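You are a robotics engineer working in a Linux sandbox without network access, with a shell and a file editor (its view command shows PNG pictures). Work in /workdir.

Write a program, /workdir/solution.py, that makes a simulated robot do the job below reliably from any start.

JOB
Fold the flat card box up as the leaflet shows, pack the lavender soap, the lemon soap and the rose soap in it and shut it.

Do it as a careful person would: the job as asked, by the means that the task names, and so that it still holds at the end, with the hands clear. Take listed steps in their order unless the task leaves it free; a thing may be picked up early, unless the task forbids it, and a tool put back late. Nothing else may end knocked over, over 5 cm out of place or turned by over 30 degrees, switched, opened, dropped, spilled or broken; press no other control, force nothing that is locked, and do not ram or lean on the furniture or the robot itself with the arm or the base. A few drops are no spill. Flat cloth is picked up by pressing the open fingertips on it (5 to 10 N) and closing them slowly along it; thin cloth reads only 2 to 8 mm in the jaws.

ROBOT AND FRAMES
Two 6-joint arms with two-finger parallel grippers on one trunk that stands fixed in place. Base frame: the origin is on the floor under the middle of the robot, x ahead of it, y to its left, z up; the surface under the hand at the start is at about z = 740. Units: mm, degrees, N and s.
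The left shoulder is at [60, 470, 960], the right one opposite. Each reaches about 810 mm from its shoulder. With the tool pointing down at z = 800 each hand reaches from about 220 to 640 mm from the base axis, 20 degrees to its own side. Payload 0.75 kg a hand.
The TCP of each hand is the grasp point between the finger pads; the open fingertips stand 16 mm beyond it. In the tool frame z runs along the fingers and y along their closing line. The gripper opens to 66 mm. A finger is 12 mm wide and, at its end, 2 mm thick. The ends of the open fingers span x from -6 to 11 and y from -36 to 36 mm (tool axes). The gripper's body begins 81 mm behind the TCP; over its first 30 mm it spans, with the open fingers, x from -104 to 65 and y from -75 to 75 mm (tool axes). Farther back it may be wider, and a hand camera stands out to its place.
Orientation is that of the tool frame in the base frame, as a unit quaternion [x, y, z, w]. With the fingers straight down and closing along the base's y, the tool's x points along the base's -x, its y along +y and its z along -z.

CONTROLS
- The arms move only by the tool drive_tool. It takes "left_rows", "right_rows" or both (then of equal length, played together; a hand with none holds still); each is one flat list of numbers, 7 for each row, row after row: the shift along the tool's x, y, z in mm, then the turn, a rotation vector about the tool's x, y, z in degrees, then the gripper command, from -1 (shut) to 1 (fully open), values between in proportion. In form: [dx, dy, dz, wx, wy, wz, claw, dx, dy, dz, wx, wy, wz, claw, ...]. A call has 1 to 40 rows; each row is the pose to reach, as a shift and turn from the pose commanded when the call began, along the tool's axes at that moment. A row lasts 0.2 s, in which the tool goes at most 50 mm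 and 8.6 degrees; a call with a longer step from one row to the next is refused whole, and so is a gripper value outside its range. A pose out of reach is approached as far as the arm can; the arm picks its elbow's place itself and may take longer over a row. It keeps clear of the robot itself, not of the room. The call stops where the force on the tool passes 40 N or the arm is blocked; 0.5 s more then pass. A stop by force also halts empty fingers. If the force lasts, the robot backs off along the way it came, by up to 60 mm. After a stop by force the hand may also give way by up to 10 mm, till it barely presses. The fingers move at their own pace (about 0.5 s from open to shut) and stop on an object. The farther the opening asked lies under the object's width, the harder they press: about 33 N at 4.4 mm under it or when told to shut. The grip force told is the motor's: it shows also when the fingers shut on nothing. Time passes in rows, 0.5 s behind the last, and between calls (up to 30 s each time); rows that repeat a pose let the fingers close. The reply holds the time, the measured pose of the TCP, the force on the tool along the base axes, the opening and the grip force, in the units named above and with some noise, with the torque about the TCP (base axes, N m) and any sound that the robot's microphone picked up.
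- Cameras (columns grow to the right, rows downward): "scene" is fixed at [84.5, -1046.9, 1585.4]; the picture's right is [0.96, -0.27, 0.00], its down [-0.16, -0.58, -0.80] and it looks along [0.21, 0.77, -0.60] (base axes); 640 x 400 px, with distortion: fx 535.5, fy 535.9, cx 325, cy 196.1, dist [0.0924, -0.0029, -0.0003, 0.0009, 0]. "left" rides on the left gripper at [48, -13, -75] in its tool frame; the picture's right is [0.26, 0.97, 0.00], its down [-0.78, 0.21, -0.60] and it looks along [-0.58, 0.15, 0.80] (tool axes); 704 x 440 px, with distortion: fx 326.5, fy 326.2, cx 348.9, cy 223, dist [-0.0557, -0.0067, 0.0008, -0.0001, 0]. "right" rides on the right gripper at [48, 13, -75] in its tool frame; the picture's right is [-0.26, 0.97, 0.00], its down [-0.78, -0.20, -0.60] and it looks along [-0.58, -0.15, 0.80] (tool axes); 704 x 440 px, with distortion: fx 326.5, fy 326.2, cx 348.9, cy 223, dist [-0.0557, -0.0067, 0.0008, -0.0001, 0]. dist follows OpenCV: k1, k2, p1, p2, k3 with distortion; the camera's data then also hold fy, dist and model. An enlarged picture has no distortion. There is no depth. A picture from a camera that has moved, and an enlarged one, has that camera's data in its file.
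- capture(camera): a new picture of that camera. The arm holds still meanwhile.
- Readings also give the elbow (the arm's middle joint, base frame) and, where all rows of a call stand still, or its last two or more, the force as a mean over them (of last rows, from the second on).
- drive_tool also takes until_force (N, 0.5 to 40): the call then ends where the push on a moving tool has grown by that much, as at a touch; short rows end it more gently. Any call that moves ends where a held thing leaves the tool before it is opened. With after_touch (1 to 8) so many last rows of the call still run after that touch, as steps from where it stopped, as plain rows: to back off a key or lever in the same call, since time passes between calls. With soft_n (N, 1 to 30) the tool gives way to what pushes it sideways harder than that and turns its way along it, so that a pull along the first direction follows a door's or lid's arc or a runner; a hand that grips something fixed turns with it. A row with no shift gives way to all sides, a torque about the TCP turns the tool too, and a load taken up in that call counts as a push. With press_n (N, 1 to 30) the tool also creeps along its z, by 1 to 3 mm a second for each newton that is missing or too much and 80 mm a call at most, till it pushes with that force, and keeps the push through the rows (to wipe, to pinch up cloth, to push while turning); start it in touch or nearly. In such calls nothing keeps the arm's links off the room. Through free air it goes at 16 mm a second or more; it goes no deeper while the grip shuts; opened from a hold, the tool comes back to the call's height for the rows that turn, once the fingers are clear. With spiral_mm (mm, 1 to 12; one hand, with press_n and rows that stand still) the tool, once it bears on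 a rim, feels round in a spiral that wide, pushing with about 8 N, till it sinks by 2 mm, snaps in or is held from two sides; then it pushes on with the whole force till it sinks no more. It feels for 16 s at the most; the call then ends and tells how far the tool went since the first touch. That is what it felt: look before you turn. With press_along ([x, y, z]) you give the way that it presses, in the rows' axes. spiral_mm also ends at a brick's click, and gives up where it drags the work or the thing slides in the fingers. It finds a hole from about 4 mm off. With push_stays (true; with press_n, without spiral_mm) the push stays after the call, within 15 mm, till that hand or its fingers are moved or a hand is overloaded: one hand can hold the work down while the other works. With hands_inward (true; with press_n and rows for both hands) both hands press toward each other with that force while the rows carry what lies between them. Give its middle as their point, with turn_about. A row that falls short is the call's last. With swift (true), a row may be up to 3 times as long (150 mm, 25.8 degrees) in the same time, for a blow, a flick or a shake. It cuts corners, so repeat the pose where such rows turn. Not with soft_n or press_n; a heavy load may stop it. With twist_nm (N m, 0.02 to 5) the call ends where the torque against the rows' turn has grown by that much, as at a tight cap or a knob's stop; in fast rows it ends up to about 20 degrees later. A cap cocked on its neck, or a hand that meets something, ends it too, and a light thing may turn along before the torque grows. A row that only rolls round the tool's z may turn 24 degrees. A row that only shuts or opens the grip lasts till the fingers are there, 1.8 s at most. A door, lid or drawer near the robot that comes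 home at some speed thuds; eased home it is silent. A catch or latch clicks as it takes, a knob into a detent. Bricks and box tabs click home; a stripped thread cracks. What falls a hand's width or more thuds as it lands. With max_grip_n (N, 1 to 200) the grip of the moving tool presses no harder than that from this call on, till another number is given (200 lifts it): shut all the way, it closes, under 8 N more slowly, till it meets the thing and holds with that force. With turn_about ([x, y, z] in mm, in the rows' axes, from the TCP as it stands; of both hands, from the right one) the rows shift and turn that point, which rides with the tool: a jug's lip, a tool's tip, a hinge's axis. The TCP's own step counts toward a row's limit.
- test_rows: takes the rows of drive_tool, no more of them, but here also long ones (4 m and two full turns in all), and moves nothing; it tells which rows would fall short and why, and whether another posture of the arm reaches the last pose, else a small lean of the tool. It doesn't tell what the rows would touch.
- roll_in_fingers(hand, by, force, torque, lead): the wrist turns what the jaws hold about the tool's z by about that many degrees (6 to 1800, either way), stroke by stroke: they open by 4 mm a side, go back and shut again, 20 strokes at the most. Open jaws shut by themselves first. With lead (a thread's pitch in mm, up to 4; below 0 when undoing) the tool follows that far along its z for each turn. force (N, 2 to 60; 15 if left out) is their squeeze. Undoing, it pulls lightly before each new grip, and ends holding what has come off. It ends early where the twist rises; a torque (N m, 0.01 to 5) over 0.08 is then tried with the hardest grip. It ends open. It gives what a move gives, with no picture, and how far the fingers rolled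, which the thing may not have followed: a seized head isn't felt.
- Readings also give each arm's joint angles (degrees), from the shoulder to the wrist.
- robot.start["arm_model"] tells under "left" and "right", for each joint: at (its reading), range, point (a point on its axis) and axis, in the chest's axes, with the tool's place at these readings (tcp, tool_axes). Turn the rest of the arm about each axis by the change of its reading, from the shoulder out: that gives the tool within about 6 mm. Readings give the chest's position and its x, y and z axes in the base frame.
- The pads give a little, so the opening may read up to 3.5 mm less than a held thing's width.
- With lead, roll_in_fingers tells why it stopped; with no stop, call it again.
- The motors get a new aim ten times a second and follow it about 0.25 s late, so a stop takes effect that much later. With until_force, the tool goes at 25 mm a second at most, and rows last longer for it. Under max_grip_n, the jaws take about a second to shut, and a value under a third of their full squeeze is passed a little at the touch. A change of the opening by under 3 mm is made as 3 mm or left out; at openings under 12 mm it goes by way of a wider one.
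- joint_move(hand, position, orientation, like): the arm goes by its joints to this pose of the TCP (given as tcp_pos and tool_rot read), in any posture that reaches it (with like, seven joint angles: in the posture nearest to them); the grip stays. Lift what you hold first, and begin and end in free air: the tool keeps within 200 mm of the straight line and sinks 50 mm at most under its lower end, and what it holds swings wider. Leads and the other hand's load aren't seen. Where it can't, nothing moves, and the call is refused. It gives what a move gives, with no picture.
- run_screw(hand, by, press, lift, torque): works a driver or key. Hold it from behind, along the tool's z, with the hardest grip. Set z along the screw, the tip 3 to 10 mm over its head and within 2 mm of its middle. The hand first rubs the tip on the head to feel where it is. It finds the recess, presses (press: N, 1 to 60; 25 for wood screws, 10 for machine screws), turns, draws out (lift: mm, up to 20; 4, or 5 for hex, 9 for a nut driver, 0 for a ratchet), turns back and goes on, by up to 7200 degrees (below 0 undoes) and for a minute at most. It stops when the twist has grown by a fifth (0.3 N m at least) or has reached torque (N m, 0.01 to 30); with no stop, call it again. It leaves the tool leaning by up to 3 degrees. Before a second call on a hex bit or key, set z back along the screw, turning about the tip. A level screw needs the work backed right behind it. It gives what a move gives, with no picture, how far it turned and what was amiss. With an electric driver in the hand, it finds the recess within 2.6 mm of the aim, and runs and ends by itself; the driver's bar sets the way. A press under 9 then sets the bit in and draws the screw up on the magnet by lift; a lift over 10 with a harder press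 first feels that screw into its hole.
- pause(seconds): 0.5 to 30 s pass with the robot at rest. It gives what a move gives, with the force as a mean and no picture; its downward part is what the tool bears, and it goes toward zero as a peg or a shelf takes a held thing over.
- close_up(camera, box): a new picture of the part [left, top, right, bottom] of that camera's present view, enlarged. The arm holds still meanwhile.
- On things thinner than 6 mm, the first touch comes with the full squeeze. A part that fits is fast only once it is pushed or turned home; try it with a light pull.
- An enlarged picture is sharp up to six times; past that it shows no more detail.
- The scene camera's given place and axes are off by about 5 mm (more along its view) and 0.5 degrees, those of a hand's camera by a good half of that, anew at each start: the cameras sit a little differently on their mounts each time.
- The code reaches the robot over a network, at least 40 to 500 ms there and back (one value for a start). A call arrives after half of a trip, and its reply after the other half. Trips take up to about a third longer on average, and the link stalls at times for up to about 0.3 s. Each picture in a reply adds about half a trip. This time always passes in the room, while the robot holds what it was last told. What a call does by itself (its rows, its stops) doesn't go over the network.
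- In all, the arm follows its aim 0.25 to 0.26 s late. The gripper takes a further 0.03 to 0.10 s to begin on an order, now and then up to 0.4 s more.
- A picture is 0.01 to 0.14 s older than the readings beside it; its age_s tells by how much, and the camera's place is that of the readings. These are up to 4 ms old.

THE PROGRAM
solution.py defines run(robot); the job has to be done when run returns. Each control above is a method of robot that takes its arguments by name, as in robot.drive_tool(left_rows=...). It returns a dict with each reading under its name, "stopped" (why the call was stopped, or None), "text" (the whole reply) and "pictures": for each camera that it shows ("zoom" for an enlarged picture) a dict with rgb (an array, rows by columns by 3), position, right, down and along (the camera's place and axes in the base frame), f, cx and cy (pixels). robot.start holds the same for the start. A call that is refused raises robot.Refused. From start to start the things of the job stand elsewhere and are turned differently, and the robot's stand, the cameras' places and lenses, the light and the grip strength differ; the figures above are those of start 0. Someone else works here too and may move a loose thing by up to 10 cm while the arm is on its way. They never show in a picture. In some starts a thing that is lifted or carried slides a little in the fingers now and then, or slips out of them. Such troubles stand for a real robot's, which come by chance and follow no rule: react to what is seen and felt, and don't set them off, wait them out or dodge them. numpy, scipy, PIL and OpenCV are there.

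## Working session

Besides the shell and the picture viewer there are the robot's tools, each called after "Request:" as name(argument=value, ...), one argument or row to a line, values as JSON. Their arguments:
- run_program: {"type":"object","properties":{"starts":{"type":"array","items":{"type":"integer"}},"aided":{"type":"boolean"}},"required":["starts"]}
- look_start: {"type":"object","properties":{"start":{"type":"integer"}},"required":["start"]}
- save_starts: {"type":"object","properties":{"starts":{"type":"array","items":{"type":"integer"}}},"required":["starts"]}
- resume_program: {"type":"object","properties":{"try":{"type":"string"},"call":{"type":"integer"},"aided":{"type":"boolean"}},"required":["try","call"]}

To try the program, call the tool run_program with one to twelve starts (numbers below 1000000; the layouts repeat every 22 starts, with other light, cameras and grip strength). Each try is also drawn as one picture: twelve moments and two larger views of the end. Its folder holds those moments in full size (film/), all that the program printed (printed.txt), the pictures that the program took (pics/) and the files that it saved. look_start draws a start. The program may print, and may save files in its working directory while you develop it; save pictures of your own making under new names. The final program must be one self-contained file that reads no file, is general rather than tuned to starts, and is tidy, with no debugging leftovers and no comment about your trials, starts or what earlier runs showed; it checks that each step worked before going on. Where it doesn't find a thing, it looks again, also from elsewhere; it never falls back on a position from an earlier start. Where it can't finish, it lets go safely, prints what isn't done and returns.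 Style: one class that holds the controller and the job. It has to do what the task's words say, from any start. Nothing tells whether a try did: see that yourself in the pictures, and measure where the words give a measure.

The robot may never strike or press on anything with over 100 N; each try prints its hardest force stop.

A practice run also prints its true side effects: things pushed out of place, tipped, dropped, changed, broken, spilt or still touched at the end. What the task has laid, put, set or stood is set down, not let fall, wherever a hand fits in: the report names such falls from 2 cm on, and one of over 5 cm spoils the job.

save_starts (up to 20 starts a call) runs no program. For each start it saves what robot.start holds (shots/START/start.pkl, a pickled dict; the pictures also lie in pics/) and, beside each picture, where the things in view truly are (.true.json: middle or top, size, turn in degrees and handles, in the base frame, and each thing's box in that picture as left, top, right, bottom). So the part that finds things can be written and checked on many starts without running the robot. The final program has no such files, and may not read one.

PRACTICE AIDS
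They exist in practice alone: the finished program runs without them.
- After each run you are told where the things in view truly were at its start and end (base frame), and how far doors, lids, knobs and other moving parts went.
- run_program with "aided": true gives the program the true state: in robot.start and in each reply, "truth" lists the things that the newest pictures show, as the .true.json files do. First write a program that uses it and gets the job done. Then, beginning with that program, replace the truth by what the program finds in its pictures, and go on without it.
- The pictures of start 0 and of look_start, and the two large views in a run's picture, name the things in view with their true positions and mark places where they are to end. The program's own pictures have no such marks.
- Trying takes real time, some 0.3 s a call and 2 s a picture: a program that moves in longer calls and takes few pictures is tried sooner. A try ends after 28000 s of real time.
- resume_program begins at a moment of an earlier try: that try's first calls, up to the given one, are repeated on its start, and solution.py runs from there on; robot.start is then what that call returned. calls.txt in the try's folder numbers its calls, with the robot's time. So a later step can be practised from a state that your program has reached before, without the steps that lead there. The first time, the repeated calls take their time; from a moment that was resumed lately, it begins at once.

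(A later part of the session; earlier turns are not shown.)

```bash
cd /workdir && cat src/7_pack.py src/8_shut.py src/9_job.py
```

```text
    # ------------------------------------------------------------------ the soaps

    def soap_scores(self, view, name, poses):
        """How well a view shows a soap whose top lies in these poses: by its outline and its ends' hue."""
        light = np.log(view.rgb + 4)

        def colours(points):
            pixels = np.round(self.project(view.lens, view.pose, apply(poses, points))).astype(int)
            return light[pixels[..., 1].clip(0, len(light) - 1), pixels[..., 0].clip(0, light.shape[1] - 1)]

        outline = np.array([(x, y, 0) for x in (-30, -15, 0, 15, 30) for y in (-23, 23)]
                           + [(x, y, 0) for x in (-37.5, 37.5) for y in (-15, 0, 15)])
        outward = np.trunc(outline / SOAP * 2)
        facing = apply(inv(poses), view.pose[:3, 3]) @ outward.T > abs(outline * outward).sum(1) + 15
        foot = outline - facing[..., None] * SOAP[2] * UP
        within = colours(foot + np.where(facing[..., None], 4 * UP - outward, -2.5 * outward))
        contrast = np.linalg.norm(within - colours(foot + 2.5 * outward), axis=-1)
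        band = colours([(x, y, 0) for x in (-14, 0, 14) for y in (-18, -10, 10, 18)])
        white = np.sort(band, 1)[:, 6:].mean(1)
        hue, tolerance, darkest = HUES[name]
        score = np.tanh(contrast / .35).mean(1) * np.clip(2.2 - 4 * (white - np.sort(band, 1)[:, 2]).max(1), 0, 1)
        for side in (-1, 1):
            ends = colours([(side * x, y, 0) for x in (24, 29, 34) for y in (-17, 0, 17)]) - white[:, None]
            tints = ends[..., ::2] - ends[..., 1:2]
            fitting = (np.clip((tolerance - abs((heading(tints) - hue + 180) % 360 - 180)) / 8, 0, 1)
                       * np.clip(np.linalg.norm(tints, axis=-1) / .03, 0, 1) * (ends[..., 1] > darkest))
            score *= np.minimum(fitting.mean(1) * 1.3, 1)
        return score

    def find_soaps(self, view, base=BOARD):
        """The poses of the tops of the soaps that a view shows, if they lie so high above the table."""
        red, green, blue = np.moveaxis(view.rgb / (np.median(view.rgb[view.table], 0) if view.table.any() else 128), -1, 0)
        pale = (green > .85) & (red > 1.02 * green) & (blue > 1.04 * green)
        points = MAP.reshape(-1, 3) * [1, 1, 0] + (self.box[2, 3] + base + SOAP[2]) * UP
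        points = points[(self.sample(pale, self.project(view.lens, view.pose, points)) > .5)
                        & (self.lookup(self.tall, points) > 0) & (self.lookup(self.top, points) > -30)]
        rough = np.tile(rz(np.arange(0, 180, 10)), (len(points), 1, 1))
        rough[:, :3, 3] = np.repeat(points, 18, 0)
        nudges = [np.array([shift(x, y, 0) @ rz(turn) for x, y, turn in product(np.arange(-2, 3) * step, repeat=3)])
                  for step in (1.6, .8, .4)]
        found, soaps = [], {}
        for name in HUES if len(points) else ():
            poses = rough
            for kept, nudge in zip((12, 3, 1), nudges):
                poses = poses[self.soap_scores(view, name, poses).argsort()[-kept:]]
                poses = (poses[:, None] @ nudge).reshape(-1, 4, 4)
            scores = self.soap_scores(view, name, poses)
            found.append((scores.max(), name, poses[scores.argmax()]))
        for score, name, pose in sorted(found, key=lambda soap: -soap[0]):
            if score > .55 and all(np.linalg.norm((pose - other)[:3, 3]) > 35 for other in soaps.values()):
                soaps[name] = pose
        return soaps

    def in_box(self, point):
        return (abs(apply(inv(self.box), point)[:2]) < 75).all()

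    def soaps_in(self, view):
        """The soaps that a view shows, each at the height that its place calls for: in the box, on the table or board."""
        high, low, soaps = self.find_soaps(view), self.find_soaps(view, CARD / 2), {}
        for name, top in {**low, **high}.items():
            ring = apply(top, [(x, y, -SOAP[2]) for x, y in product((-30, 0, 30), (-33, 33))])
            bare = self.sample(view.table, self.project(view.lens, view.pose, ring)).mean() > .6
            if name in (likely := low if bare or self.in_box(top[:3, 3]) else high):
                soaps[name] = likely[name]
        return soaps

    def see_soap(self, view, name):
        """Notes where a hand's view shows a soap, and the others that are still to pack; tells whether it does."""
        soaps = self.soaps_in(view)
        self.soaps.update({other: top for other, top in soaps.items()
                           if other == name or other not in self.packed and not self.in_box(top[:3, 3])})
        return name in soaps

    def seek_soap(self, name):
        """Looks for a soap where it was last seen, then where the scene camera shows it, then all round."""
        def places():
            if name in self.soaps:
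                yield self.soaps.pop(name)[:3, 3]
            self.park(*HANDS)
            if name in (soaps := self.soaps_in(self.capture('scene'))):
                yield soaps[name][:3, 3]
            yield from apply(self.box, [(x, y, 30) for y in (0, 200, 360) for x in (0, 170, -170)])

        for place in places():
            if place[0] < PLATE_FRONT:
                continue
            inside = self.in_box(place)
            hand = self.looker if inside else self.nearest_hand(place)
            self.park(OTHER[hand])
            square = place + np.array([(x, y, 0) for x, y in product(range(-80, 81, 40), repeat=2)])
            view = self.view_from(hand, np.vstack([square, self.outer_rim()[::3]]) if inside else square,
                                  lambda eyes: 2 * unit(eyes - place)[:, 2], near=190, far=290)
            if inside:
                self.locate(view)
            if self.see_soap(view, name):
                return
        raise Trouble(f'the {name} soap is not to be seen')

    @staticmethod
    def nearest_hand(point):
        return min(HANDS, key=lambda hand: np.linalg.norm(point - SHOULDER[hand]))

    def grip_margins(self, hand, poses, gap, box, name):
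        """The margins that poses at a soap leave, and those straight above them."""
        q, _, margin = self.postures(hand, np.array([poses, shift(0, 0, LIFT) @ poses]), gap, np.zeros(3),
                                     self.panel_frames(box), 10)
        centres, radii = self.spheres(hand, np.nan_to_num(q), gap)
        for other in self.other_soaps(box, name):
            margin = np.minimum(margin, (self.off_soap(other, centres) - radii).min(-1) + 2)
        return margin.min(0)

    def other_soaps(self, box, name):
        return [pose for other, pose in self.soaps.items() if other != name] + [box @ p for p in self.packed.values()]

    def soap_room(self, top, box, name):
        """How far a soap in this pose would keep from the others."""
        outline = apply(top, [(x, y, -10) for x, y in product(np.linspace(-37, 37, 7), (-23, 0, 23))])
        return min([self.off_soap(other, outline).min() for other in self.other_soaps(box, name)], default=99)

    def soap_plan(self, box, name):
        """The steepest grip with which a hand can take a soap to a free slot of the box; its keys are the two poses."""
        top, best = self.soaps[name], (-np.inf, Plan())
        slots = [slot for slot in box @ SLOTS if self.soap_room(slot, box, name) > 15][:max(2 - len(self.packed), 1)]
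        for hand in HANDS:
            taking = self.grip_margins(hand, top @ GRIPS, OPEN, box, name)
            for slot, turn in product(slots if taking.max() > 0 else (), (0, 180)):
                margin = np.minimum(taking, self.grip_margins(hand, slot @ rz(turn) @ GRIPS, SOAP[1] + 8, box, name))
                merit = np.where(margin > 0, 10 * np.minimum(margin, 6) - GRIP_EFFORTS, -np.inf)
                i = merit.argmax()
                if merit[i] > best[0]:
                    best = merit[i], Plan(margin[i], hand, (GRIPS[i], rz(turn) @ GRIPS[i]), inv(box) @ slot)
        return best[1]

    def draw_soap(self, name):
        """Draws a soap with a fingertip to where it can be gripped from above; tells whether there was such a way."""
        top = self.soaps[name]
        middle = top[:3, 3]
        for sense, far, hand in product((1, -1, 0), range(30, 260, 15), HANDS):
            outward = heading(middle - SHOULDER[hand])
            way = sense * top[:3, 1] if sense else -rz(outward)[:3, 0]
            steps = [shift(*way * far * t) for t in np.linspace(0, 1, 7)]
            if (self.grip_margins(hand, steps[-1] @ top @ STEEP, OPEN, self.box, name).max() > 12
                    and np.linalg.norm((middle + way * far - SHOULDER[hand])[:2]) < 570
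                    and min(self.soap_room(step @ top, self.box, name) for step in steps) > 8):
                poses = np.array([tip_at(middle, pointing(outward + sway, tilt, roll)) for tilt, sway, roll in
                                  product(range(0, 61, 6), (0, 20, -20, 40, -40, 120, -120), (90, -90))])
                margin = np.min([self.grip_margins(hand, step @ poses, 0, self.box, name) for step in steps], axis=0)
                if margin.max() > 3:
                    self.park(OTHER[hand])
                    moved = self.drag(hand, inv(self.box) @ poses[margin.clip(max=10).argmax()], way * far, 4.)
                    self.soaps[name] = shift(*moved) @ top
                    return True
        return False

    def set_down(self, hand, pose):
        """Lowers a held soap from above a pose till it bears, and lets go of it."""
        gap = self.gap[hand]
        self.move({hand: [Way(shift(0, 0, 8) @ pose, gap)]})
        self.move({hand: [Way(pose, gap), Way(pose, gap, -4 * UP), Way(pose, gap)]}, speed=15)
        self.move({hand: [Way(pose, SOAP[1] + 8)] * 2 + [Way(shift(0, 0, LIFT) @ pose, SOAP[1] + 8)]})

    def fetch_soap(self, name):
        """Takes a soap to a slot of the box, unless a last look shows that it has been moved."""
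        plan, top, gap = self.arrange(self.soap_plan, name), self.soaps[name], SOAP[1] - 10
        hand = plan.hand
        self.park(OTHER[hand])
        self.travel(hand, Way(shift(0, 0, LIFT) @ top @ plan.keys[0], OPEN))
        if not self.see_soap(self.capture(hand), name):
            return
        seen = min((self.soaps[name] @ rz(turn) for turn in (0, 180)), key=lambda pose: abs(pose - top).sum())
        if np.linalg.norm(to_vector(inv(top) @ seen)) > 10:
            return
        take, put = seen @ plan.keys[0], self.box @ plan.hold @ plan.keys[1]
        self.move({hand: [Way(shift(0, 0, 30) @ take, OPEN), Way(take, OPEN)]})
        self.move({hand: [Way(take, gap)] * 4}, max_grip_n=200)
        if abs(self.reply[hand + '_opening'] - SOAP[1]) > 5:
            self.move({hand: [Way(take, OPEN), Way(shift(0, 0, LIFT) @ take, OPEN)]})
            raise Trouble(f'the {name} soap is not between the fingers')
        del self.soaps[name]
        try:
            self.move({hand: [Way(shift(0, 0, LIFT) @ take, gap)]})
            self.travel(hand, Way(shift(0, 0, LIFT) @ put, gap))
        except Trouble:
            self.travel(hand, Way(shift(0, 0, LIFT) @ take, gap))
            self.set_down(hand, take)
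            raise
        if self.reply[hand + '_opening'] < SOAP[1] - 6:
            raise Trouble(f'the {name} soap has slipped out')
        self.set_down(hand, put)
        self.soaps[name] = self.box @ plan.hold

    def pack(self, name):
        """Works a soap toward the box till it is seen lying in it."""
        self.let_go()
        for _ in range(6):
            self.seek_soap(name)
            top = self.soaps[name]
            corners = apply(inv(self.box) @ top, [(x, y, 0) for x, y in product(*zip(-SOAP[:2] / 2, SOAP[:2] / 2))])
            if (abs(corners[:, :2]) < 92).all():
                self.packed[name] = inv(self.box) @ self.soaps.pop(name)
                return
            steep = max(self.grip_margins(hand, top @ STEEP, OPEN, self.box, name).max() for hand in HANDS)
            if steep >= 8 or self.soap_plan(self.box, name).margin > 3 or not self.draw_soap(name):
                self.fetch_soap(name)
        raise Trouble(f'the {name} soap does not get into the box')

    # ------------------------------------------------------------------ shutting the lid

    def tuck_path(self, hand, box):
        """The best path, with its margin, on which a fingertip pushes the hanging flap in behind the front wall."""
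        paths = np.array([[tip_at([along, y, z], HINGE['front wall'] @ rx(sway) @ pointing(180, lean, flip))
                           for y, z in ((135, 105), (104, 80), (77, 77), (80, 59), (112, 68), (135, 105))]
                          for lean, sway, along, flip in product((45, 52, 36), (0, 20, -20, 35, -35), (0, 30, -30), (90, -90))])
        panels = self.panel_frames(box, **{'back wall': 90, 'lid': 77, 'flap': 108})
        margins = self.postures(hand, box @ paths, 0, np.zeros(3), panels, 10)[2].min(1).clip(max=6)
        return margins.max(), paths[margins.argmax()]

    def lid_plan(self, box, step):
        plan = self.best_plan(box, step)
        return plan._replace(margin=min(plan.margin, 2 * self.tuck_path(OTHER[plan.hand], box)[0])) if plan.hand else plan

    def swing_lid(self):
        """Swings the lid over with one hand, tucks the flap in with the other, and presses the lid home."""
        plan = self.arrange(self.lid_plan, Step(self.lid_options(), LID, LID[:2]))
        hand, other, lowering = plan.hand, OTHER[plan.hand], plan.keys[-7]
        self.perform(plan._replace(keys=plan.keys[:-7]))
        path, forward = self.box @ self.tuck_path(other, self.box)[1], self.box[:3, 1]
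        self.travel(other, Way(path[0], 0))
        self.move({other: [Way(path[1], 0)]})
        self.move({other: [Way(path[2], 0, -2 * forward)]}, speed=20)
        self.move({other: [Way(path[3], 0, -2 * forward)],
                   hand: [Way(self.box @ lowering.pose, 0, self.box[:3, :3] @ lowering.force + forward)]}, speed=15)
        self.move({other: [Way(pose, 0) for pose in path[4:]]})
        self.follow(hand, plan.keys[-6:])
        self.park(other)
        return hand

    # ------------------------------------------------------------------ the job

    def fold(self, *steps):
        """Makes one of these folds, whichever suits the box's place; returns the hand that made it."""
        plan = self.arrange(self.any_plan, steps)
        self.perform(plan)
        return plan.hand

    def expect(self, least, *hinges):
        slope = sum(self.angles[name] for name in hinges)
        if slope < least:
            raise Trouble(f'the {hinges[-1]} has come to only {slope:.0f} degrees')

    def raise_side(self, name):
        """Bends a side far over, so that it springs back to upright; the floor turns its ears outward."""
        ears = [ear for ear in EARS if PANELS[ear].parent == name]
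        hand = self.fold(Step(self.wall_options(name, 156, 90, 11, 5.5), [name, *ears], [name]))
        self.angles.update(dict.fromkeys(ears, -36.))
        self.look(hand, name)
        self.angles.update(dict.fromkeys(ears, -36. * (self.angles[name] > 75)))
        self.expect(84, name)

    def turn_in_ear(self):
        self.fold(*(Step(self.twist_options(name, {name: 153}, {name: 90}, (33, 7.3), (90, 78, 102), FLAT_SPOTS, (0, 18, 34)),
                         [name, PANELS[name].parent], [name]) for name in EARS if name not in self.folded))
        self.folded.add(self.doubtful[-1])

    def raise_front(self):
        hand = self.fold(Step(self.wall_options('front wall', 112, 57, 10, 3.5), FRONT, FRONT[:1]))
        self.angles.update({'front wall': 42., 'wall top': 2., 'inner wall': 0.})
        self.look(hand, 'front wall')
        self.expect(34, 'front wall')
        self.clicks = 0

    def roll_front(self):
        self.fold(Step(self.roll_options(), FRONT + EARS[:2], FRONT))

    def seat_tabs(self):
        for along in (0, 45, -45):
            self.fold(Step(self.seat_options(along), FRONT + EARS[:2], ()))
            if self.clicks >= 2:
                return
        raise Trouble('the tabs of the inner wall have not clicked home')

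    def raise_back(self):
        hand = self.fold(Step(self.wall_options('back wall', 103, 52, 8, 1.3, 8), LID, LID[:1]))
        self.angles.update({'back wall': 36., 'lid': 5., 'flap': 1.})
        self.look(hand, 'back wall')
        self.expect(24, 'back wall')

    def fold_wing(self):
        hand = self.fold(*(Step(self.twist_options(name, {name: 160}, {name: 90}, (27, 58), (48, 55, 62)),
                                [name, 'flap', 'lid'], ['back wall', name]) for name in WINGS if name not in self.folded))
        self.look(hand, 'back wall')
        self.folded.add(self.doubtful[-1])

    def fold_flap(self):
        """Folds the flap only so far that it stays springy: its friction is what keeps the lid shut."""
        wall = self.angles['back wall']
        options = self.twist_options('flap', {'flap': 134, 'back wall': wall - 12, 'lid': 0},
                                     {'flap': 76, 'back wall': wall - 6, 'lid': 4}, (22, 0), (0, 20, -20, 35, -35))
        self.look(self.fold(Step(options, LID, ['back wall', 'flap'])), 'back wall')

    def pack_soaps(self):
        """Packs the soaps in their order; one that gives trouble waits till the others are out of its way."""
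        for name in [name for name in self.order if name not in self.packed]:
            self.order.append(self.order.pop(self.order.index(name)))
            self.pack(name)

    def shut(self):
        self.look(self.swing_lid(), 'lid')
        self.expect(175, 'back wall', 'lid')

    def withdraw(self):
        """Takes the hands off the work, the one that holds the card last, and parks them."""
        for hand in sorted(HANDS, key=lambda hand: hand in self.holding):
            pose, gap = self.tool(hand), max(self.gap[hand], 30)
            if hand not in self.holding and self.clearance(hand, self.ik(hand, pose), gap, self.panel_frames()) < 20:
                back = max(pose @ shift(0, 0, -45), shift(0, 0, 45) @ pose,
                           key=lambda pose: self.postures(hand, pose[None], gap, np.zeros(3), tips=0)[2][0] > 0)
                self.move({hand: [Way(pose, gap), Way(back, gap)]})
            self.let_go(hand)
        self.park(*HANDS)

    def attempt(self, step, tries=6):
        """Does a step, and after trouble begins it anew from a fresh look; tells whether it worked."""
        self.doubtful = ()
        for again in range(tries):
            try:
                if again:
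                    self.withdraw()
                if again and self.room is not None:
                    crease = self.crease(self.doubtful[-1]) if self.doubtful else np.eye(4)
                    self.look(self.nearest_hand((self.box @ crease)[:3, 3]), *self.doubtful)
                step()
                return True
            except (Trouble, self.robot.Refused) as trouble:
                print(f'Trouble: {trouble}')
        return False

    def steps(self):
        return [('find the blank', self.get_bearings),
                *(('raise a side', partial(self.raise_side, name)) for name in SIDES),
                *[('turn in an ear', self.turn_in_ear)] * len(EARS),
                ('raise the front wall', self.raise_front),
                ('roll the inner wall over', self.roll_front),
                ('click its tabs home', self.seat_tabs),
                ('raise the back wall', self.raise_back),
                *[('fold a wing of the lid', self.fold_wing)] * len(WINGS),
                ('fold the flap', self.fold_flap),
                ('pack the soaps', self.pack_soaps),
                ('shut the lid', self.shut)]

    def do_job(self):
        steps = self.steps()
        while steps and self.attempt(steps[0][1]):
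            steps.pop(0)
        with suppress(Trouble, self.robot.Refused):
            self.withdraw()
        print('Not done: ' + '; '.join(step[0] for step in steps) if steps else 'The box is folded, packed and shut.')


def run(robot):
    BoxPacker(robot).do_job()
```

```bash
cd /workdir && cat devrun.py devj.py drysoap.py lg.sh; cat solution.py
```

```text
"""Whole job with reports and a checkpoint after each step."""
import os
os.environ['OMP_NUM_THREADS']=os.environ['OPENBLAS_NUM_THREADS']='1'
from devj import *
cv2.setNumThreads(1)
SH={'side+':'s+','side-':'s-','front ear+':'fe+','front ear-':'fe-','back ear+':'be+','back ear-':'be-','front wall':'fw','wall top':'wt','inner wall':'iw','back wall':'bw','lid':'lid','wing+':'w+','wing-':'w-','flap':'flap'}
class Run(Dev):
    done=0; tries=3; until=99
    def report(s,tag=''):
        import sys
        so=sys.stdout; sys.stdout=open('/dev/null','w'); t=s.zoom((0,20,30),620); sys.stdout=so
        b=t.get('',{}); 
        if b: print(' T%s'%tag,b.get('centre'),round((b.get('yaw',0)+360)%360-180,1),'tilt',b.get('tilt'),' '.join('%s %.0f'%(SH[k],s.true[v]) for k,v in TRUE.items() if abs(s.true.get(v,0))>.9))
        print(' M%s'%tag,s.pose(),' '.join('%s %.0f'%(SH[k],v) for k,v in s.angles.items() if abs(v)>.9),'t',s.reply['time_s'],'call',s.n())
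        if s.done>=14: print('  soaps',{k.split()[0]:(v['centre'],v['yaw'],v.get('tilt')) for k,v in t.items() if k.endswith('soap')})
    def perform(s,p):
        print(' ',[SH[h] for h in p.hinges],'m %.0f'%p.margin,p.hand,'hold',apply(p.hold,TIP).round(),'tilt %.0f'%np.degrees(np.arccos(-p.hold[2,2])),'k',apply(p.keys[3].pose,TIP).round(),'q',s.ik(p.hand,s.box@p.keys[len(p.keys)//2].pose).round(),'call',s.n())
        try: return Dev.perform(s,p)
        finally: print()
    def note_fit(s,fits): print('   fit',[f[2] for f in fits],{SH[k]:round(v) for k,v in max(fits,key=lambda f:f[2])[1].items()},to_vector(inv(s.box)@max(fits,key=lambda f:f[2])[0])[[0,1,5]])
    def calibrate(s,a,t=()):
        e=Dev.calibrate(s,a,t); print('  cal',e); return e
    def withdraw(s):
        s.report('!'); Dev.withdraw(s)
    def see_soap(s,v,name):
        r=Dev.see_soap(s,v,name); print('   see',name,np.r_[s.soaps[name][:3,3],heading(s.soaps[name][:3,0])] if r else None); return r
    def set_down(s,h,p): print('   set down',h,apply(inv(s.box)@p,TIP),'tilt %.0f'%np.degrees(np.arccos(-p[2,2])),'gap',s.reply[h+'_opening']); Dev.set_down(s,h,p)
    def do_job(s):
        t0=time.time()
        for name,step in s.steps()[s.done:s.until]:
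            print('>>',s.done,name,'real %.0f cpu %.0f'%(time.time()-t0,time.process_time()),flush=True)
            if not s.attempt(step,s.tries): print('FAILED',name); break
            s.report(); 
            if s.done==0: s.savemap(); print('  soaps',{k:np.r_[v[:2,3],heading(v[:3,0])] for k,v in s.soaps.items()},s.offset)
            s.done+=1; so=s.check(str(s.done))
        else: print('DONE')
        with suppress(Trouble): s.withdraw()
def go(robot,ck=None,job=None,**k):
    robot=Rec(robot); t0=time.time()
    if ck: j=Run.restore(robot,ck)
    else: j=Run(robot); j.scene0={k:v for k,v in robot.start['pictures']['scene'].items() if k!='rgb'}
    j.__dict__.pop('tries',None); j.__dict__.pop('until',None); j.__dict__.update(k)
    try: (job or Run.do_job)(j)
    except Exception: print(traceback.format_exc()[-900:])
    finally: robot.save(); print('end t',j.reply['time_s'],'real',round(time.time()-t0))
from sol import *
import sol, pickle, time, traceback
from dev import Rec
np.set_printoptions(precision=1,suppress=True,linewidth=200)
def short(k): return ''.join(w[0] for w in k.split())
TRUE={'side+':'left side','side-':'right side','front ear+':'left front ear','front ear-':'right front ear','back ear+':'left back ear','back ear-':'right back ear','front wall':'front wall','wall top':'wall top','inner wall':'inner wall','back wall':'back wall','lid':'lid','wing+':'left lid wing','wing-':'right lid wing','flap':'lid flap'}
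class Dev(BoxPacker):
    calls=0
    def n(s): return s.calls+len(s.robot.log)-1
    def check(s,name):
        d={k:v for k,v in s.__dict__.items() if k not in('robot','reply')}; d['calls']=s.n(); pickle.dump(d,open(f'{name}.pkl','wb')); print('checkpoint',name,'call',s.n(),'t',s.reply['time_s'])
    @classmethod
    def restore(c,robot,f):
        s=c.__new__(c); s.__dict__.update(pickle.load(open('/workdir/runs/'+f+'.pkl','rb'))); s.robot=robot; s.reply=robot.start; [s.__dict__.setdefault(k,{}) for k in('soaps','packed')]; s.__dict__.setdefault('pinching',dict.fromkeys(HANDS,False)); s.__dict__.setdefault('unsure',set()); s.scene0=s.__dict__.get('scene0'); return s
    def show(s,r,tag=''):
        t={x['name'].replace('flat card box','').strip():x for x in r.get('truth',[])}; b=t.get('',{})
        s.true={k:v['now'] for k,v in t.items() if 'now' in v}
        if t: print('  truth',tag,b.get('centre'),b.get('yaw'),b.get('tilt'),{short(k):round(v) for k,v in s.true.items() if abs(v)>.9})
        return t
    def zoom(s,p=(0,0,30),w=450,tag=''):
        cam=s.scene0; C=s.camera_pose(cam); P=apply(s.box,p); u=s.project(s.lens(cam),C,P); r=w/2/apply(inv(C),P)[2]*cam['f']; u=np.clip(u,[r,r*.62],[640-r,400-r*.62])
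        return s.show(s.robot.close_up(camera='scene',box=[int(u[0]-r),int(u[1]-r*.62),int(u[0]+r),int(u[1]+r*.62)]),tag)
    def adopt(s):
        for k,v in TRUE.items():
            if v in s.true: s.angles[k]=s.true[v]
    def pose(s): return np.r_[s.box[:3,3],heading(s.box[:3,0])]
    def tip(s,h,tip=TIP): return apply(inv(s.box)@s.tool(h),tip)
    def read(s,r):
        BoxPacker.read(s,r)
        odd=[k for k in r if not k.startswith(('left_','right_','chest','time','text','pictures','stopped','truth','arm_model')) and 'allow a turn' not in k and 'stops so far' not in k]
        if r['stopped'] or odd: print('  !',r['time_s'],r['stopped'],{k:r[k] for k in odd})
    def savemap(s):
        im=np.zeros(MAP.shape[:2]+(3,),np.uint8); im[s.room>0]=(90,160,90); im[s.tall<0]=255; im[s.footprint(s.box)]=(130,180,220); cv2.imwrite('map.png',cv2.resize(im[::-1,::-1],None,fx=2,fy=2,interpolation=0))
def session(robot,f,ck=None):
    robot=Rec(robot); t0=time.time()
    if ck: j=Dev.restore(robot,ck)
    else: j=Dev(robot); j.scene0={k:v for k,v in robot.start['pictures']['scene'].items() if k!='rgb'}
    try: f(j)
    except Exception: print(traceback.format_exc()[-700:])
    finally: robot.save(); print('end t',j.reply['time_s'],'real',round(time.time()-t0))
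def note(s,hand,key,extra):
    d=apply(inv(s.box)@s.tool(hand),TIP)-apply(key.pose,TIP)
    print('   ',{k[:7]:round(v) for k,v in key.angles.items()},'err',d,'extra %.1f'%extra,'F',np.array(s.reply[hand+'_contact_force'])@s.box[:3,:3],'hold',apply(inv(s.box)@s.tool(OTHER[hand]),TIP))
    if getattr(s,'watch',None) and key.angles and int(list(key.angles.values())[0]) in s.watch[2]: s.zoom(*s.watch[:2])
Dev.note=note
def upright(j,h,x,y):
    p=apply(j.box,[x,y,CARD]); return inv(j.box)@tip_at(p,pointing(heading(p-SHOULDER[h]),0,0))
def descr(j,p):
    print('plan',round(p.margin,1),p.hand,'hold',apply(p.hold,TIP),'tilt %.0f'%np.degrees(np.arccos(-p.hold[2,2])),'q',j.ik(p.hand,j.box@p.keys[len(p.keys)//2].pose),j.ik(OTHER[p.hand],j.box@p.hold))
def why(j,box,keys,moving):
    poses,gaps,forces=(np.array(c) for c in list(zip(*keys))[:3]); still={n:f for n,f in j.panel_frames(box).items() if n not in moving}
    for h in HANDS:
        q=j.ik(h,box@poses); c=q+j.yielding(h,q,forces@box[:3,:3].T); I=lambda a:np.nan_to_num(a,nan=-99).round().astype(int)
        print(h,'ease',I(j.ease(q)),'\n  robot',I(np.minimum(j.off_robot(h,q),j.off_robot(h,c))),'\n  env',I(j.clearance(h,q,gaps,None,6)),'\n  panels',I(j.clearance(h,q,gaps,still,6)),q[4])
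def near_zoom(s,hand,P,w=90):
    lens,size=s.optics[hand]; u=s.project(lens,s.tool(hand)@s.mount[hand],P); u=np.clip(u,[w,w*.62],[size[0]-w,size[1]-w*.62])
    return s.show(s.robot.close_up(camera=hand,box=[int(u[0]-w),int(u[1]-w*.62),int(u[0]+w),int(u[1]+w*.62)]))
Dev.near_zoom=near_zoom
def ang(s,name):
    r=s.robot.close_up(camera='scene',box=s.zbox(apply(s.panel_frames()[name],[20,0,0]),260))
    t={x['name'].replace('flat card box','').strip():x for x in r.get('truth',[])}; return t.get(TRUE[name],{}).get('now'),t.get('',{}).get('tilt')
def zbox(s,P,w):
    cam=s.scene0; C=s.camera_pose(cam); u=s.project(s.lens(cam),C,P); r=w/2/apply(inv(C),P)[2]*cam['f']; u=np.clip(u,[r,r*.62],[640-r,400-r*.62]); return [int(u[0]-r),int(u[1]-r*.62),int(u[0]+r),int(u[1]+r*.62)]
Dev.ang=ang; Dev.zbox=zbox
def truth(s,tag='',p=(0,0,30),w=520):
    t=s.zoom(p,w,tag); print('   model',s.pose(),{short(k)+k[-1]:round(v) for k,v in s.angles.items() if abs(v)>.9},'t',s.reply['time_s']); return t
Dev.truth=truth

def brief(s,hand,key,extra):
    if key.track is None: return
    d=apply(inv(s.box)@s.tool(hand),TIP)-apply(key.pose,TIP)
    print(' %d:%.0f/%.0f/%.0f'%(list(key.angles.values())[-1],-d@key.track,extra,np.linalg.norm(s.reply[hand+'_contact_force'])),end='')
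Dev.brief=brief; Dev.full=note; Dev.note=brief
_carry,_slide=Dev.carry,Dev.slide
def carry(s,h,g,goal): print('carry',h,goal[:2,3],heading(goal[:3,0])); _carry(s,h,g,goal)
def slide(s,h,g,goal): print('slide',h,goal[:2,3]); _slide(s,h,g,goal); print(' slid to',s.pose())
Dev.carry,Dev.slide=carry,slide
_drag=Dev.drag
def drag(s,h,hold,w,f): r=_drag(s,h,hold,w,f); print('drag',h,w,'->',r,'tilt %.0f'%np.degrees(np.arccos(-hold[2,2]))); return r
Dev.drag=drag
def soaps(s,p=(60,150,30),w=700):
    import sys
    so=sys.stdout; sys.stdout=open('/dev/null','w'); t=s.zoom(p,w); sys.stdout=so
    print('   true',{k.split()[0]:(v['centre'],v['yaw'],v.get('tilt')) for k,v in t.items() if 'soap' in k},'\n   seen',{k:np.r_[v[:3,3],heading(v[:3,0])] for k,v in {**s.soaps,**{k:s.box@v for k,v in s.packed.items()}}.items()},'t',s.reply['time_s'])
Dev.soaps_truth=soaps
def quiet_truth(s,p=(0,60,40),w=400):
    import sys
    so=sys.stdout; sys.stdout=open('/dev/null','w'); s.zoom(p,w); sys.stdout=so; return s.true
def tr(s,names,**k):
    t=quiet_truth(s,**k); return [t.get(TRUE[n]) for n in names]
Dev.tr=tr
def verbose(names,p=(0,60,40),w=400):
    def nt(s,hand,key,extra):
        d=apply(inv(s.box)@s.tool(hand),TIP)-apply(key.pose,TIP)
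        print('   ',[round(v) for k,v in key.angles.items()],'err',d,'ex %.1f'%extra,'F %.0f'%np.linalg.norm(s.reply[hand+'_contact_force']),'gap',s.reply[hand+'_opening'],s.tr(names,p=p,w=w))
    Dev.note=nt
from dryjob import *
import io,contextlib
BASE={**dict.fromkeys((0,3,4,5,14,21),4),**dict.fromkeys((1,2,8,9,13,16,18,19,20),1),**dict.fromkeys((6,7,10,11,12,15,17),6)}
def load(st):
    j=make(BASE[st],st); soaps=j.soaps
    j.__dict__.update(pickle.load(open(f'/workdir/v/dry{BASE[st]}.pkl','rb'))); j.soaps=soaps
    # the board of this start
    t=list(soaps.values()); mid=t[1][:3,3]; ax=unit(t[2][:3,3]-t[0][:3,3]); d=MAP-mid
    board=(abs(d@ax)<125)&(abs(d@np.cross(ax,UP))<55)
    j.room=distance_map(board|(j.tall<0)); return j
_f=Dry.fetch_soap
def f(s,n):
    p=s.soap_plan(s.box,n)
    print('fetch',n,s.soaps[n][:3,3],'margin %.1f'%p.margin,p.hand,p.hold[:2,3] if p.hand else '','tilt %.0f'%np.degrees(np.arccos(-p.keys[0][2,2])) if p.hand else ''); _f(s,n)
Dry.fetch_soap=f
def work(st):
    out=io.StringIO()
    with contextlib.redirect_stdout(out):
        j=load(st); print('=== start',st)
        ok=j.attempt(j.pack_soaps,1) and j.attempt(j.shut,1); print('OK' if ok else 'FAIL')
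if __name__=='__main__':
    import multiprocessing as mp
    with mp.Pool(2) as p:
        for t in p.imap(work,eval(sys.argv[1])): print('\n'.join(l[:110] for l in t.split('\n') if l and not l.startswith('>>')),flush=True)
#!/bin/bash
# lg.sh run [from-step [to-step]]
sed 's/np.int64(\([0-9]*\))/\1/g' /workdir/runs/$1/printed.txt | awk -v a="${2:-0}" -v b="${3:-99}" '/^>> /{s=$2} s>=a&&s<=b' | grep -v '^checkpoint\|^$' | cut -c1-${W:-170}
import sys; sys.path.insert(0,'/workdir')
from devrun import *
def job(j):
    name='side+'; ears=['front ear+','back ear+']
    for push in (12.5,14,16,18):
        p=j.best_plan(j.box,Step(j.wall_options(name,156,90,push,5.5),[name,*ears],[name]))
        keys=p.keys[:10]
        j.perform(p._replace(keys=keys)); a=j.tr([name],p=(100,0,10),w=300)
        print('push',push,'top',a,j.tip(p.hand),j.reply[p.hand+'_contact_force'],'holder',j.tip(OTHER[p.hand]),j.reply[OTHER[p.hand]+'_contact_force'])
        j.follow(p.hand,p.keys[10:13]+p.keys[1::-1]); j.report()
        if j.true.get('left side',0)>2: break
def run(robot): go(robot,'068_start111/1',job)
```

```bash
cd /workdir && cat dryjob.py; ./lg.sh 068_start116 7 9 | tail -30; ./lg.sh 068_start122 14 16 | tail -40
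```

```text
"""Whole job against a kinematic stand-in (perfect folds), to find planning failures. usage: dryjob.py start [dx dy]"""
import sys,os,json; sys.path.insert(0,'/workdir')
from feas import *
import devj
class Refused(Exception): pass
class Fake:
    Refused=Refused
    def __init__(s): s.start={'time_s':0}; s.t=0; s.j=None; s.log=[0]
    def reply(s):
        s.log.append(0)
        r={'time_s':round(s.t,1),'stopped':None,'pictures':{}}
        for h in HANDS:
            q=s.j.aim[h]; M=s.j.fk(h,q); r[h+'_joint angles']=list(np.insert(q,2,0)); r[h+'_tcp_pos']=M[:3,3]; r[h+'_tool_rot']=Rotation.from_matrix(M[:3,:3]).as_quat(); r[h+'_contact_force']=[0,0,0]; r[h+'_opening']=45 if s.j.gap[h]==36 else s.j.gap[h]; r[h+'_grip_force']=0
        return r
    def drive_tool(s,**k): s.t+=.9+.2*max(len(k.get(h+'_rows',[])) for h in HANDS)/7; return s.reply()
    def joint_move(s,**k): return s.reply()
    def pause(s,seconds): s.t+=seconds; return s.reply()
class Dry(Dev):
    def capture(s,c): s.robot.t+=.5
    def locate(s,v,h=()): return True
    def check_grip(s,*a): s.clicks=2
    def note(s,*a): pass
    def see_soap(s,v,name):
        s.soaps.setdefault(name,s.lastsoap); return True
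    def seek_soap(s,name): s.lastsoap=s.soaps[name]; Dev.seek_soap(s,name)
    def perform(s,p): print(p.hinges,end=' '); descr(s,p); Dev.perform(s,p)
    def get_bearings(s): pass
    def attempt(s,step,tries=3):
        t=time.time(); print('>>',getattr(step,'args',None) or step.__name__); r=Dev.attempt(s,step,tries); print('   cpu %.1f t %.0f'%(time.time()-t,s.robot.t),s.pose()); return r
def true_soaps(st):
    t=json.load(open(f'/workdir/shots/{st}/pics/000_scene.true.json')); t=t if isinstance(t,list) else t['things']
    return {x['name'].split()[0]:shift(*x['centre'][:2],774.)@rz(x['yaw']) for x in t if x['name'].endswith(' soap')},[x for x in t if x['name']=='flat card box'][0]
def make(base,st=None):
    f=Fake(); j=Dry.restore(f,f'027_start{base}/cal'); f.j=j; j.holding={}; fixmap(j); j.clicks=0; j.watched=False; j.order=list(HUES)
    a,b=j.lookup(j.tall,apply(j.box,[0,-85,0])+np.multiply.outer([100,-100],np.eye(2,3))); j.lean=.47*np.r_[unit(b-a),0]
    j.soaps,b=true_soaps(st or base); j.box=shift(*b['centre'][:2],j.box[2,3])@rz(b['yaw']+180)
    top=cv2.fillConvexPoly(np.zeros(j.room.shape,np.uint8),cv2.convexHull(np.argwhere(j.room>0)[:,::-1].astype(np.int32)),1)>0
    j.top,j.room=distance_map(~top),distance_map(top&(j.room<0)&(MAP[...,0]>186)); j.folded=set(); j.doubtful=(); return j
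if __name__=='__main__':
    make(*map(int,sys.argv[1:])).do_job()
>> 7 raise the front wall real 849 cpu 29
carry right [ 325. -180.] -9.370013541041962
   fit [174, 171, 171] {} [-3.2  0.5 -0.5]
  ['fw'] m 10 left hold [-18. -54.   3.] tilt 0 k [-22. 177.   2.] q [  59.   49.   71.    5.   55. -134.] call 171
   fit [101, 101, 101] {} [-2.3  2.9 -0. ]
 4:2/1/13 10:-2/0/11 10:-1/-0/7 10:-3/-1/17 10:-1/-1/18 10:0/-1/17 10:1/-1/19 10:-0/-1/19
   fit [196, 166, 167, 167] {'fw': 53} [ 0.   1.8 -0. ]
 T [318.0, -176.0, 741.0] -10.0 tilt 0 s+ 92 s- 90 fe+ 89 fe- 86 be+ 88 be- 89 fw 46 wt 13 iw 1
 M [ 320.5 -174.   742.    -9.9] s+ 95 s- 93 fe+ 90 fe- 90 be+ 90 be- 90 fw 53 wt 2 t 512.2 call 196
>> 8 roll the inner wall over real 1015 cpu 33
  ['fw', 'wt', 'iw'] m 10 left hold [ 60. -60.   3.] tilt 16 k [  0. 120.  73.] q [ 69.  64.  42. -19.  65.  66.] call 196
   fit [145, 144, 144] {} [ 1.1 -3.1  0.1]
 12:-3/-2/21 13:-2/-2/17 14:-5/-2/13 22:-5/-2/19 45:-1/-2/9  ! 554.8 None {'left hand out of reach, approached as far as the arm can': 'row 2 (row 2: the arm would meet t
Trouble: row 2 (row 2: the arm would meet the other arm; short by 10.0 mm and 0.0 degrees)
 T! [319.0, -176.0, 741.0] -10.0 tilt 0 s+ 92 s- 90 fe+ 90 fe- 90 be+ 88 be- 89 fw 90 wt 70 iw 108
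 M! [ 321.1 -177.2  742.    -9.8] s+ 95 s- 93 fe+ 90 fe- 90 be+ 90 be- 90 fw 90 wt 90 iw 90 t 554.8 call 214
  ! 556.3 None {'left hand out of reach, approached as far as the arm can': 'row 1 (row 1: the arm would meet the other arm; short by 16.0 mm and 2.0 degrees)'}
Trouble: row 1 (row 1: the arm would meet the other arm; short by 16.0 mm and 2.0 degrees)
 T! [319.0, -176.0, 741.0] -10.0 tilt 0 s+ 92 s- 90 fe+ 90 fe- 90 be+ 88 be- 89 fw 90 wt 70 iw 108
 M! [ 321.1 -177.2  742.    -9.8] s+ 95 s- 93 fe+ 90 fe- 90 be+ 90 be- 90 fw 90 wt 90 iw 90 t 556.3 call 216
  ! 557.3 None {'left hand out of reach, approached as far as the arm can': 'row 1 (row 1: the arm would meet the other arm; short by 10.0 mm and 1.0 degrees)'}
Trouble: row 1 (row 1: the arm would meet the other arm; short by 10.0 mm and 1.0 degrees)
FAILED roll the inner wall over
 T! [319.0, -176.0, 741.0] -10.0 tilt 0 s+ 92 s- 90 fe+ 90 fe- 90 be+ 88 be- 89 fw 90 wt 70 iw 108
 M! [ 321.1 -177.2  742.    -9.8] s+ 95 s- 93 fe+ 90 fe- 90 be+ 90 be- 90 fw 90 wt 90 iw 90 t 557.3 call 218
  ! 558.3 None {'left hand out of reach, approached as far as the arm can': 'row 1 (row 1: the arm would meet the other arm; short by 10.0 mm and 1.0 degrees)'}
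end t 558.3 real 1123
  soaps {'lavender': ([278.0, -150.0, 754.0], -99.0, 0), 'lemon': ([507.0, 44.0, 761.0], -122.0, 0), 'rose': ([576.0, 4.0, 761.0], -116.0, 0)}
   fit [187, 189, 189] {} [-0.7 -0.6 -0.1]
   see lemon None
   see lemon [515.4  39.7 765.3  56. ]
drag left [-74.6  50.3   0. ] -> [-71.7  50.9   0. ] tilt 12
   see lemon [438.9  90.1 765.3  59. ]
   see lemon [438.7  90.7 765.3  59.5]
   set down left [35.  40.  11.2] tilt 16 gap 46.4
   see lemon [364.8 -70.5 765.3  75.5]
   see rose [590.1   7.2 765.3  63. ]
drag left [-133.7   68.1    0. ] -> [-131.7   72.6    0. ] tilt 42
   see rose [447.6  74.3 773.8  66.5]
carry left [ 385. -120.] -11.138285379941953
   fit [223, 224, 220] {} [-7.5 -5.4 -0.4]
   see rose [449.9  71.8 773.8  62.5]
   set down right [ -0.  -40.    9.5] tilt 25 gap 45.1
   see rose [ 375.  -160.5  765.3  166.5]
   see lavender [ 331.7 -168.8  765.3   83.5]
carry left [325. -80.] 24.47742982859489
   fit [90, 91, 88] {} [ 1.8 -3.5 -0.6]
   see lavender None
   see lavender [ 316.8 -141.2  765.3  113.5]
 T [320.0, -81.0, 741.0] 25.0 tilt 0 s- 90 be+ 89 be- 86 fw 90 wt 81 iw 98 bw 21 lid 5 w+ 88 w- 91 flap 77
 M [328.1 -82.4 741.8  23.9] s+ 95 s- 87 fe+ 90 fe- 90 be+ 90 be- 90 fw 90 wt 90 iw 90 bw 24 lid 4 w+ 90 w- 90 flap 76 t 1140.3 call 398
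  soaps {'lavender': ([312.0, -143.0, 754.0], -64.0, 0), 'lemon': ([335.0, -27.0, 754.0], -68.0, 0), 'rose': ([342.0, -112.0, 769.0], 26.0, 25)}
>> 15 shut the lid real 2175 cpu 70
carry left [325. -80.] 11.872860481231108
   fit [105, 105, 106] {} [4.1 5.5 0.3]
  ['bw', 'lid'] m 10 right hold [-0. 93. 20.] tilt 0 k [ -30. -286.  112.] q [ 23.   2. 120.  53.  61. -18.] call 405
   fit [135, 161, 131] {} [-3.  -5.4 -0. ]
 7:-2/-1/6 9:-0/-1/4 13:1/-0/6 17:1/-0/8 21:-0/-0/8 30:-0/-1/8 42:-1/-1/9 54:0/-1/10 65:0/-1/9 73:0/-1/10
 86:1/1/5 89:1/1/4 89:-0/1/5   fit [242, 127, 243, 245] {'lid': 90} [1.6 1.1 0.2]
 T [321.0, -75.0, 741.0] 13.0 tilt 0 s+ 90 s- 90 be+ 89 be- 89 wt 81 iw 98 bw 87 lid 92 w+ 88 w- 90 flap 87
 M [327.4 -78.3 741.8  12.3] s+ 95 s- 87 fe+ 90 fe- 90 be+ 90 be- 90 fw 90 wt 90 iw 90 bw 90 lid 90 w+ 90 w- 90 flap 76 t 1245.0 call 436
  soaps {'lavender': ([299.0, -134.0, 754.0], -76.0, 0), 'lemon': ([346.0, -25.0, 754.0], -80.0, 0), 'rose': ([345.0, -108.0, 773.0], 14.0, 7)}
DONE
 T! [321.0, -75.0, 741.0] 13.0 tilt 0 s+ 90 s- 90 be+ 89 be- 89 wt 81 iw 98 bw 87 lid 92 w+ 88 w- 90 flap 87
 M! [327.4 -78.3 741.8  12.3] s+ 95 s- 87 fe+ 90 fe- 90 be+ 90 be- 90 fw 90 wt 90 iw 90 bw 90 lid 90 w+ 90 w- 90 flap 76 t 1245.0 call 437
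  soaps {'lavender': ([299.0, -134.0, 754.0], -76.0, 0), 'lemon': ([346.0, -25.0, 754.0], -80.0, 0), 'rose': ([345.0, -108.0, 773.0], 14.0, 7)}
end t 1249.6 real 2392
```

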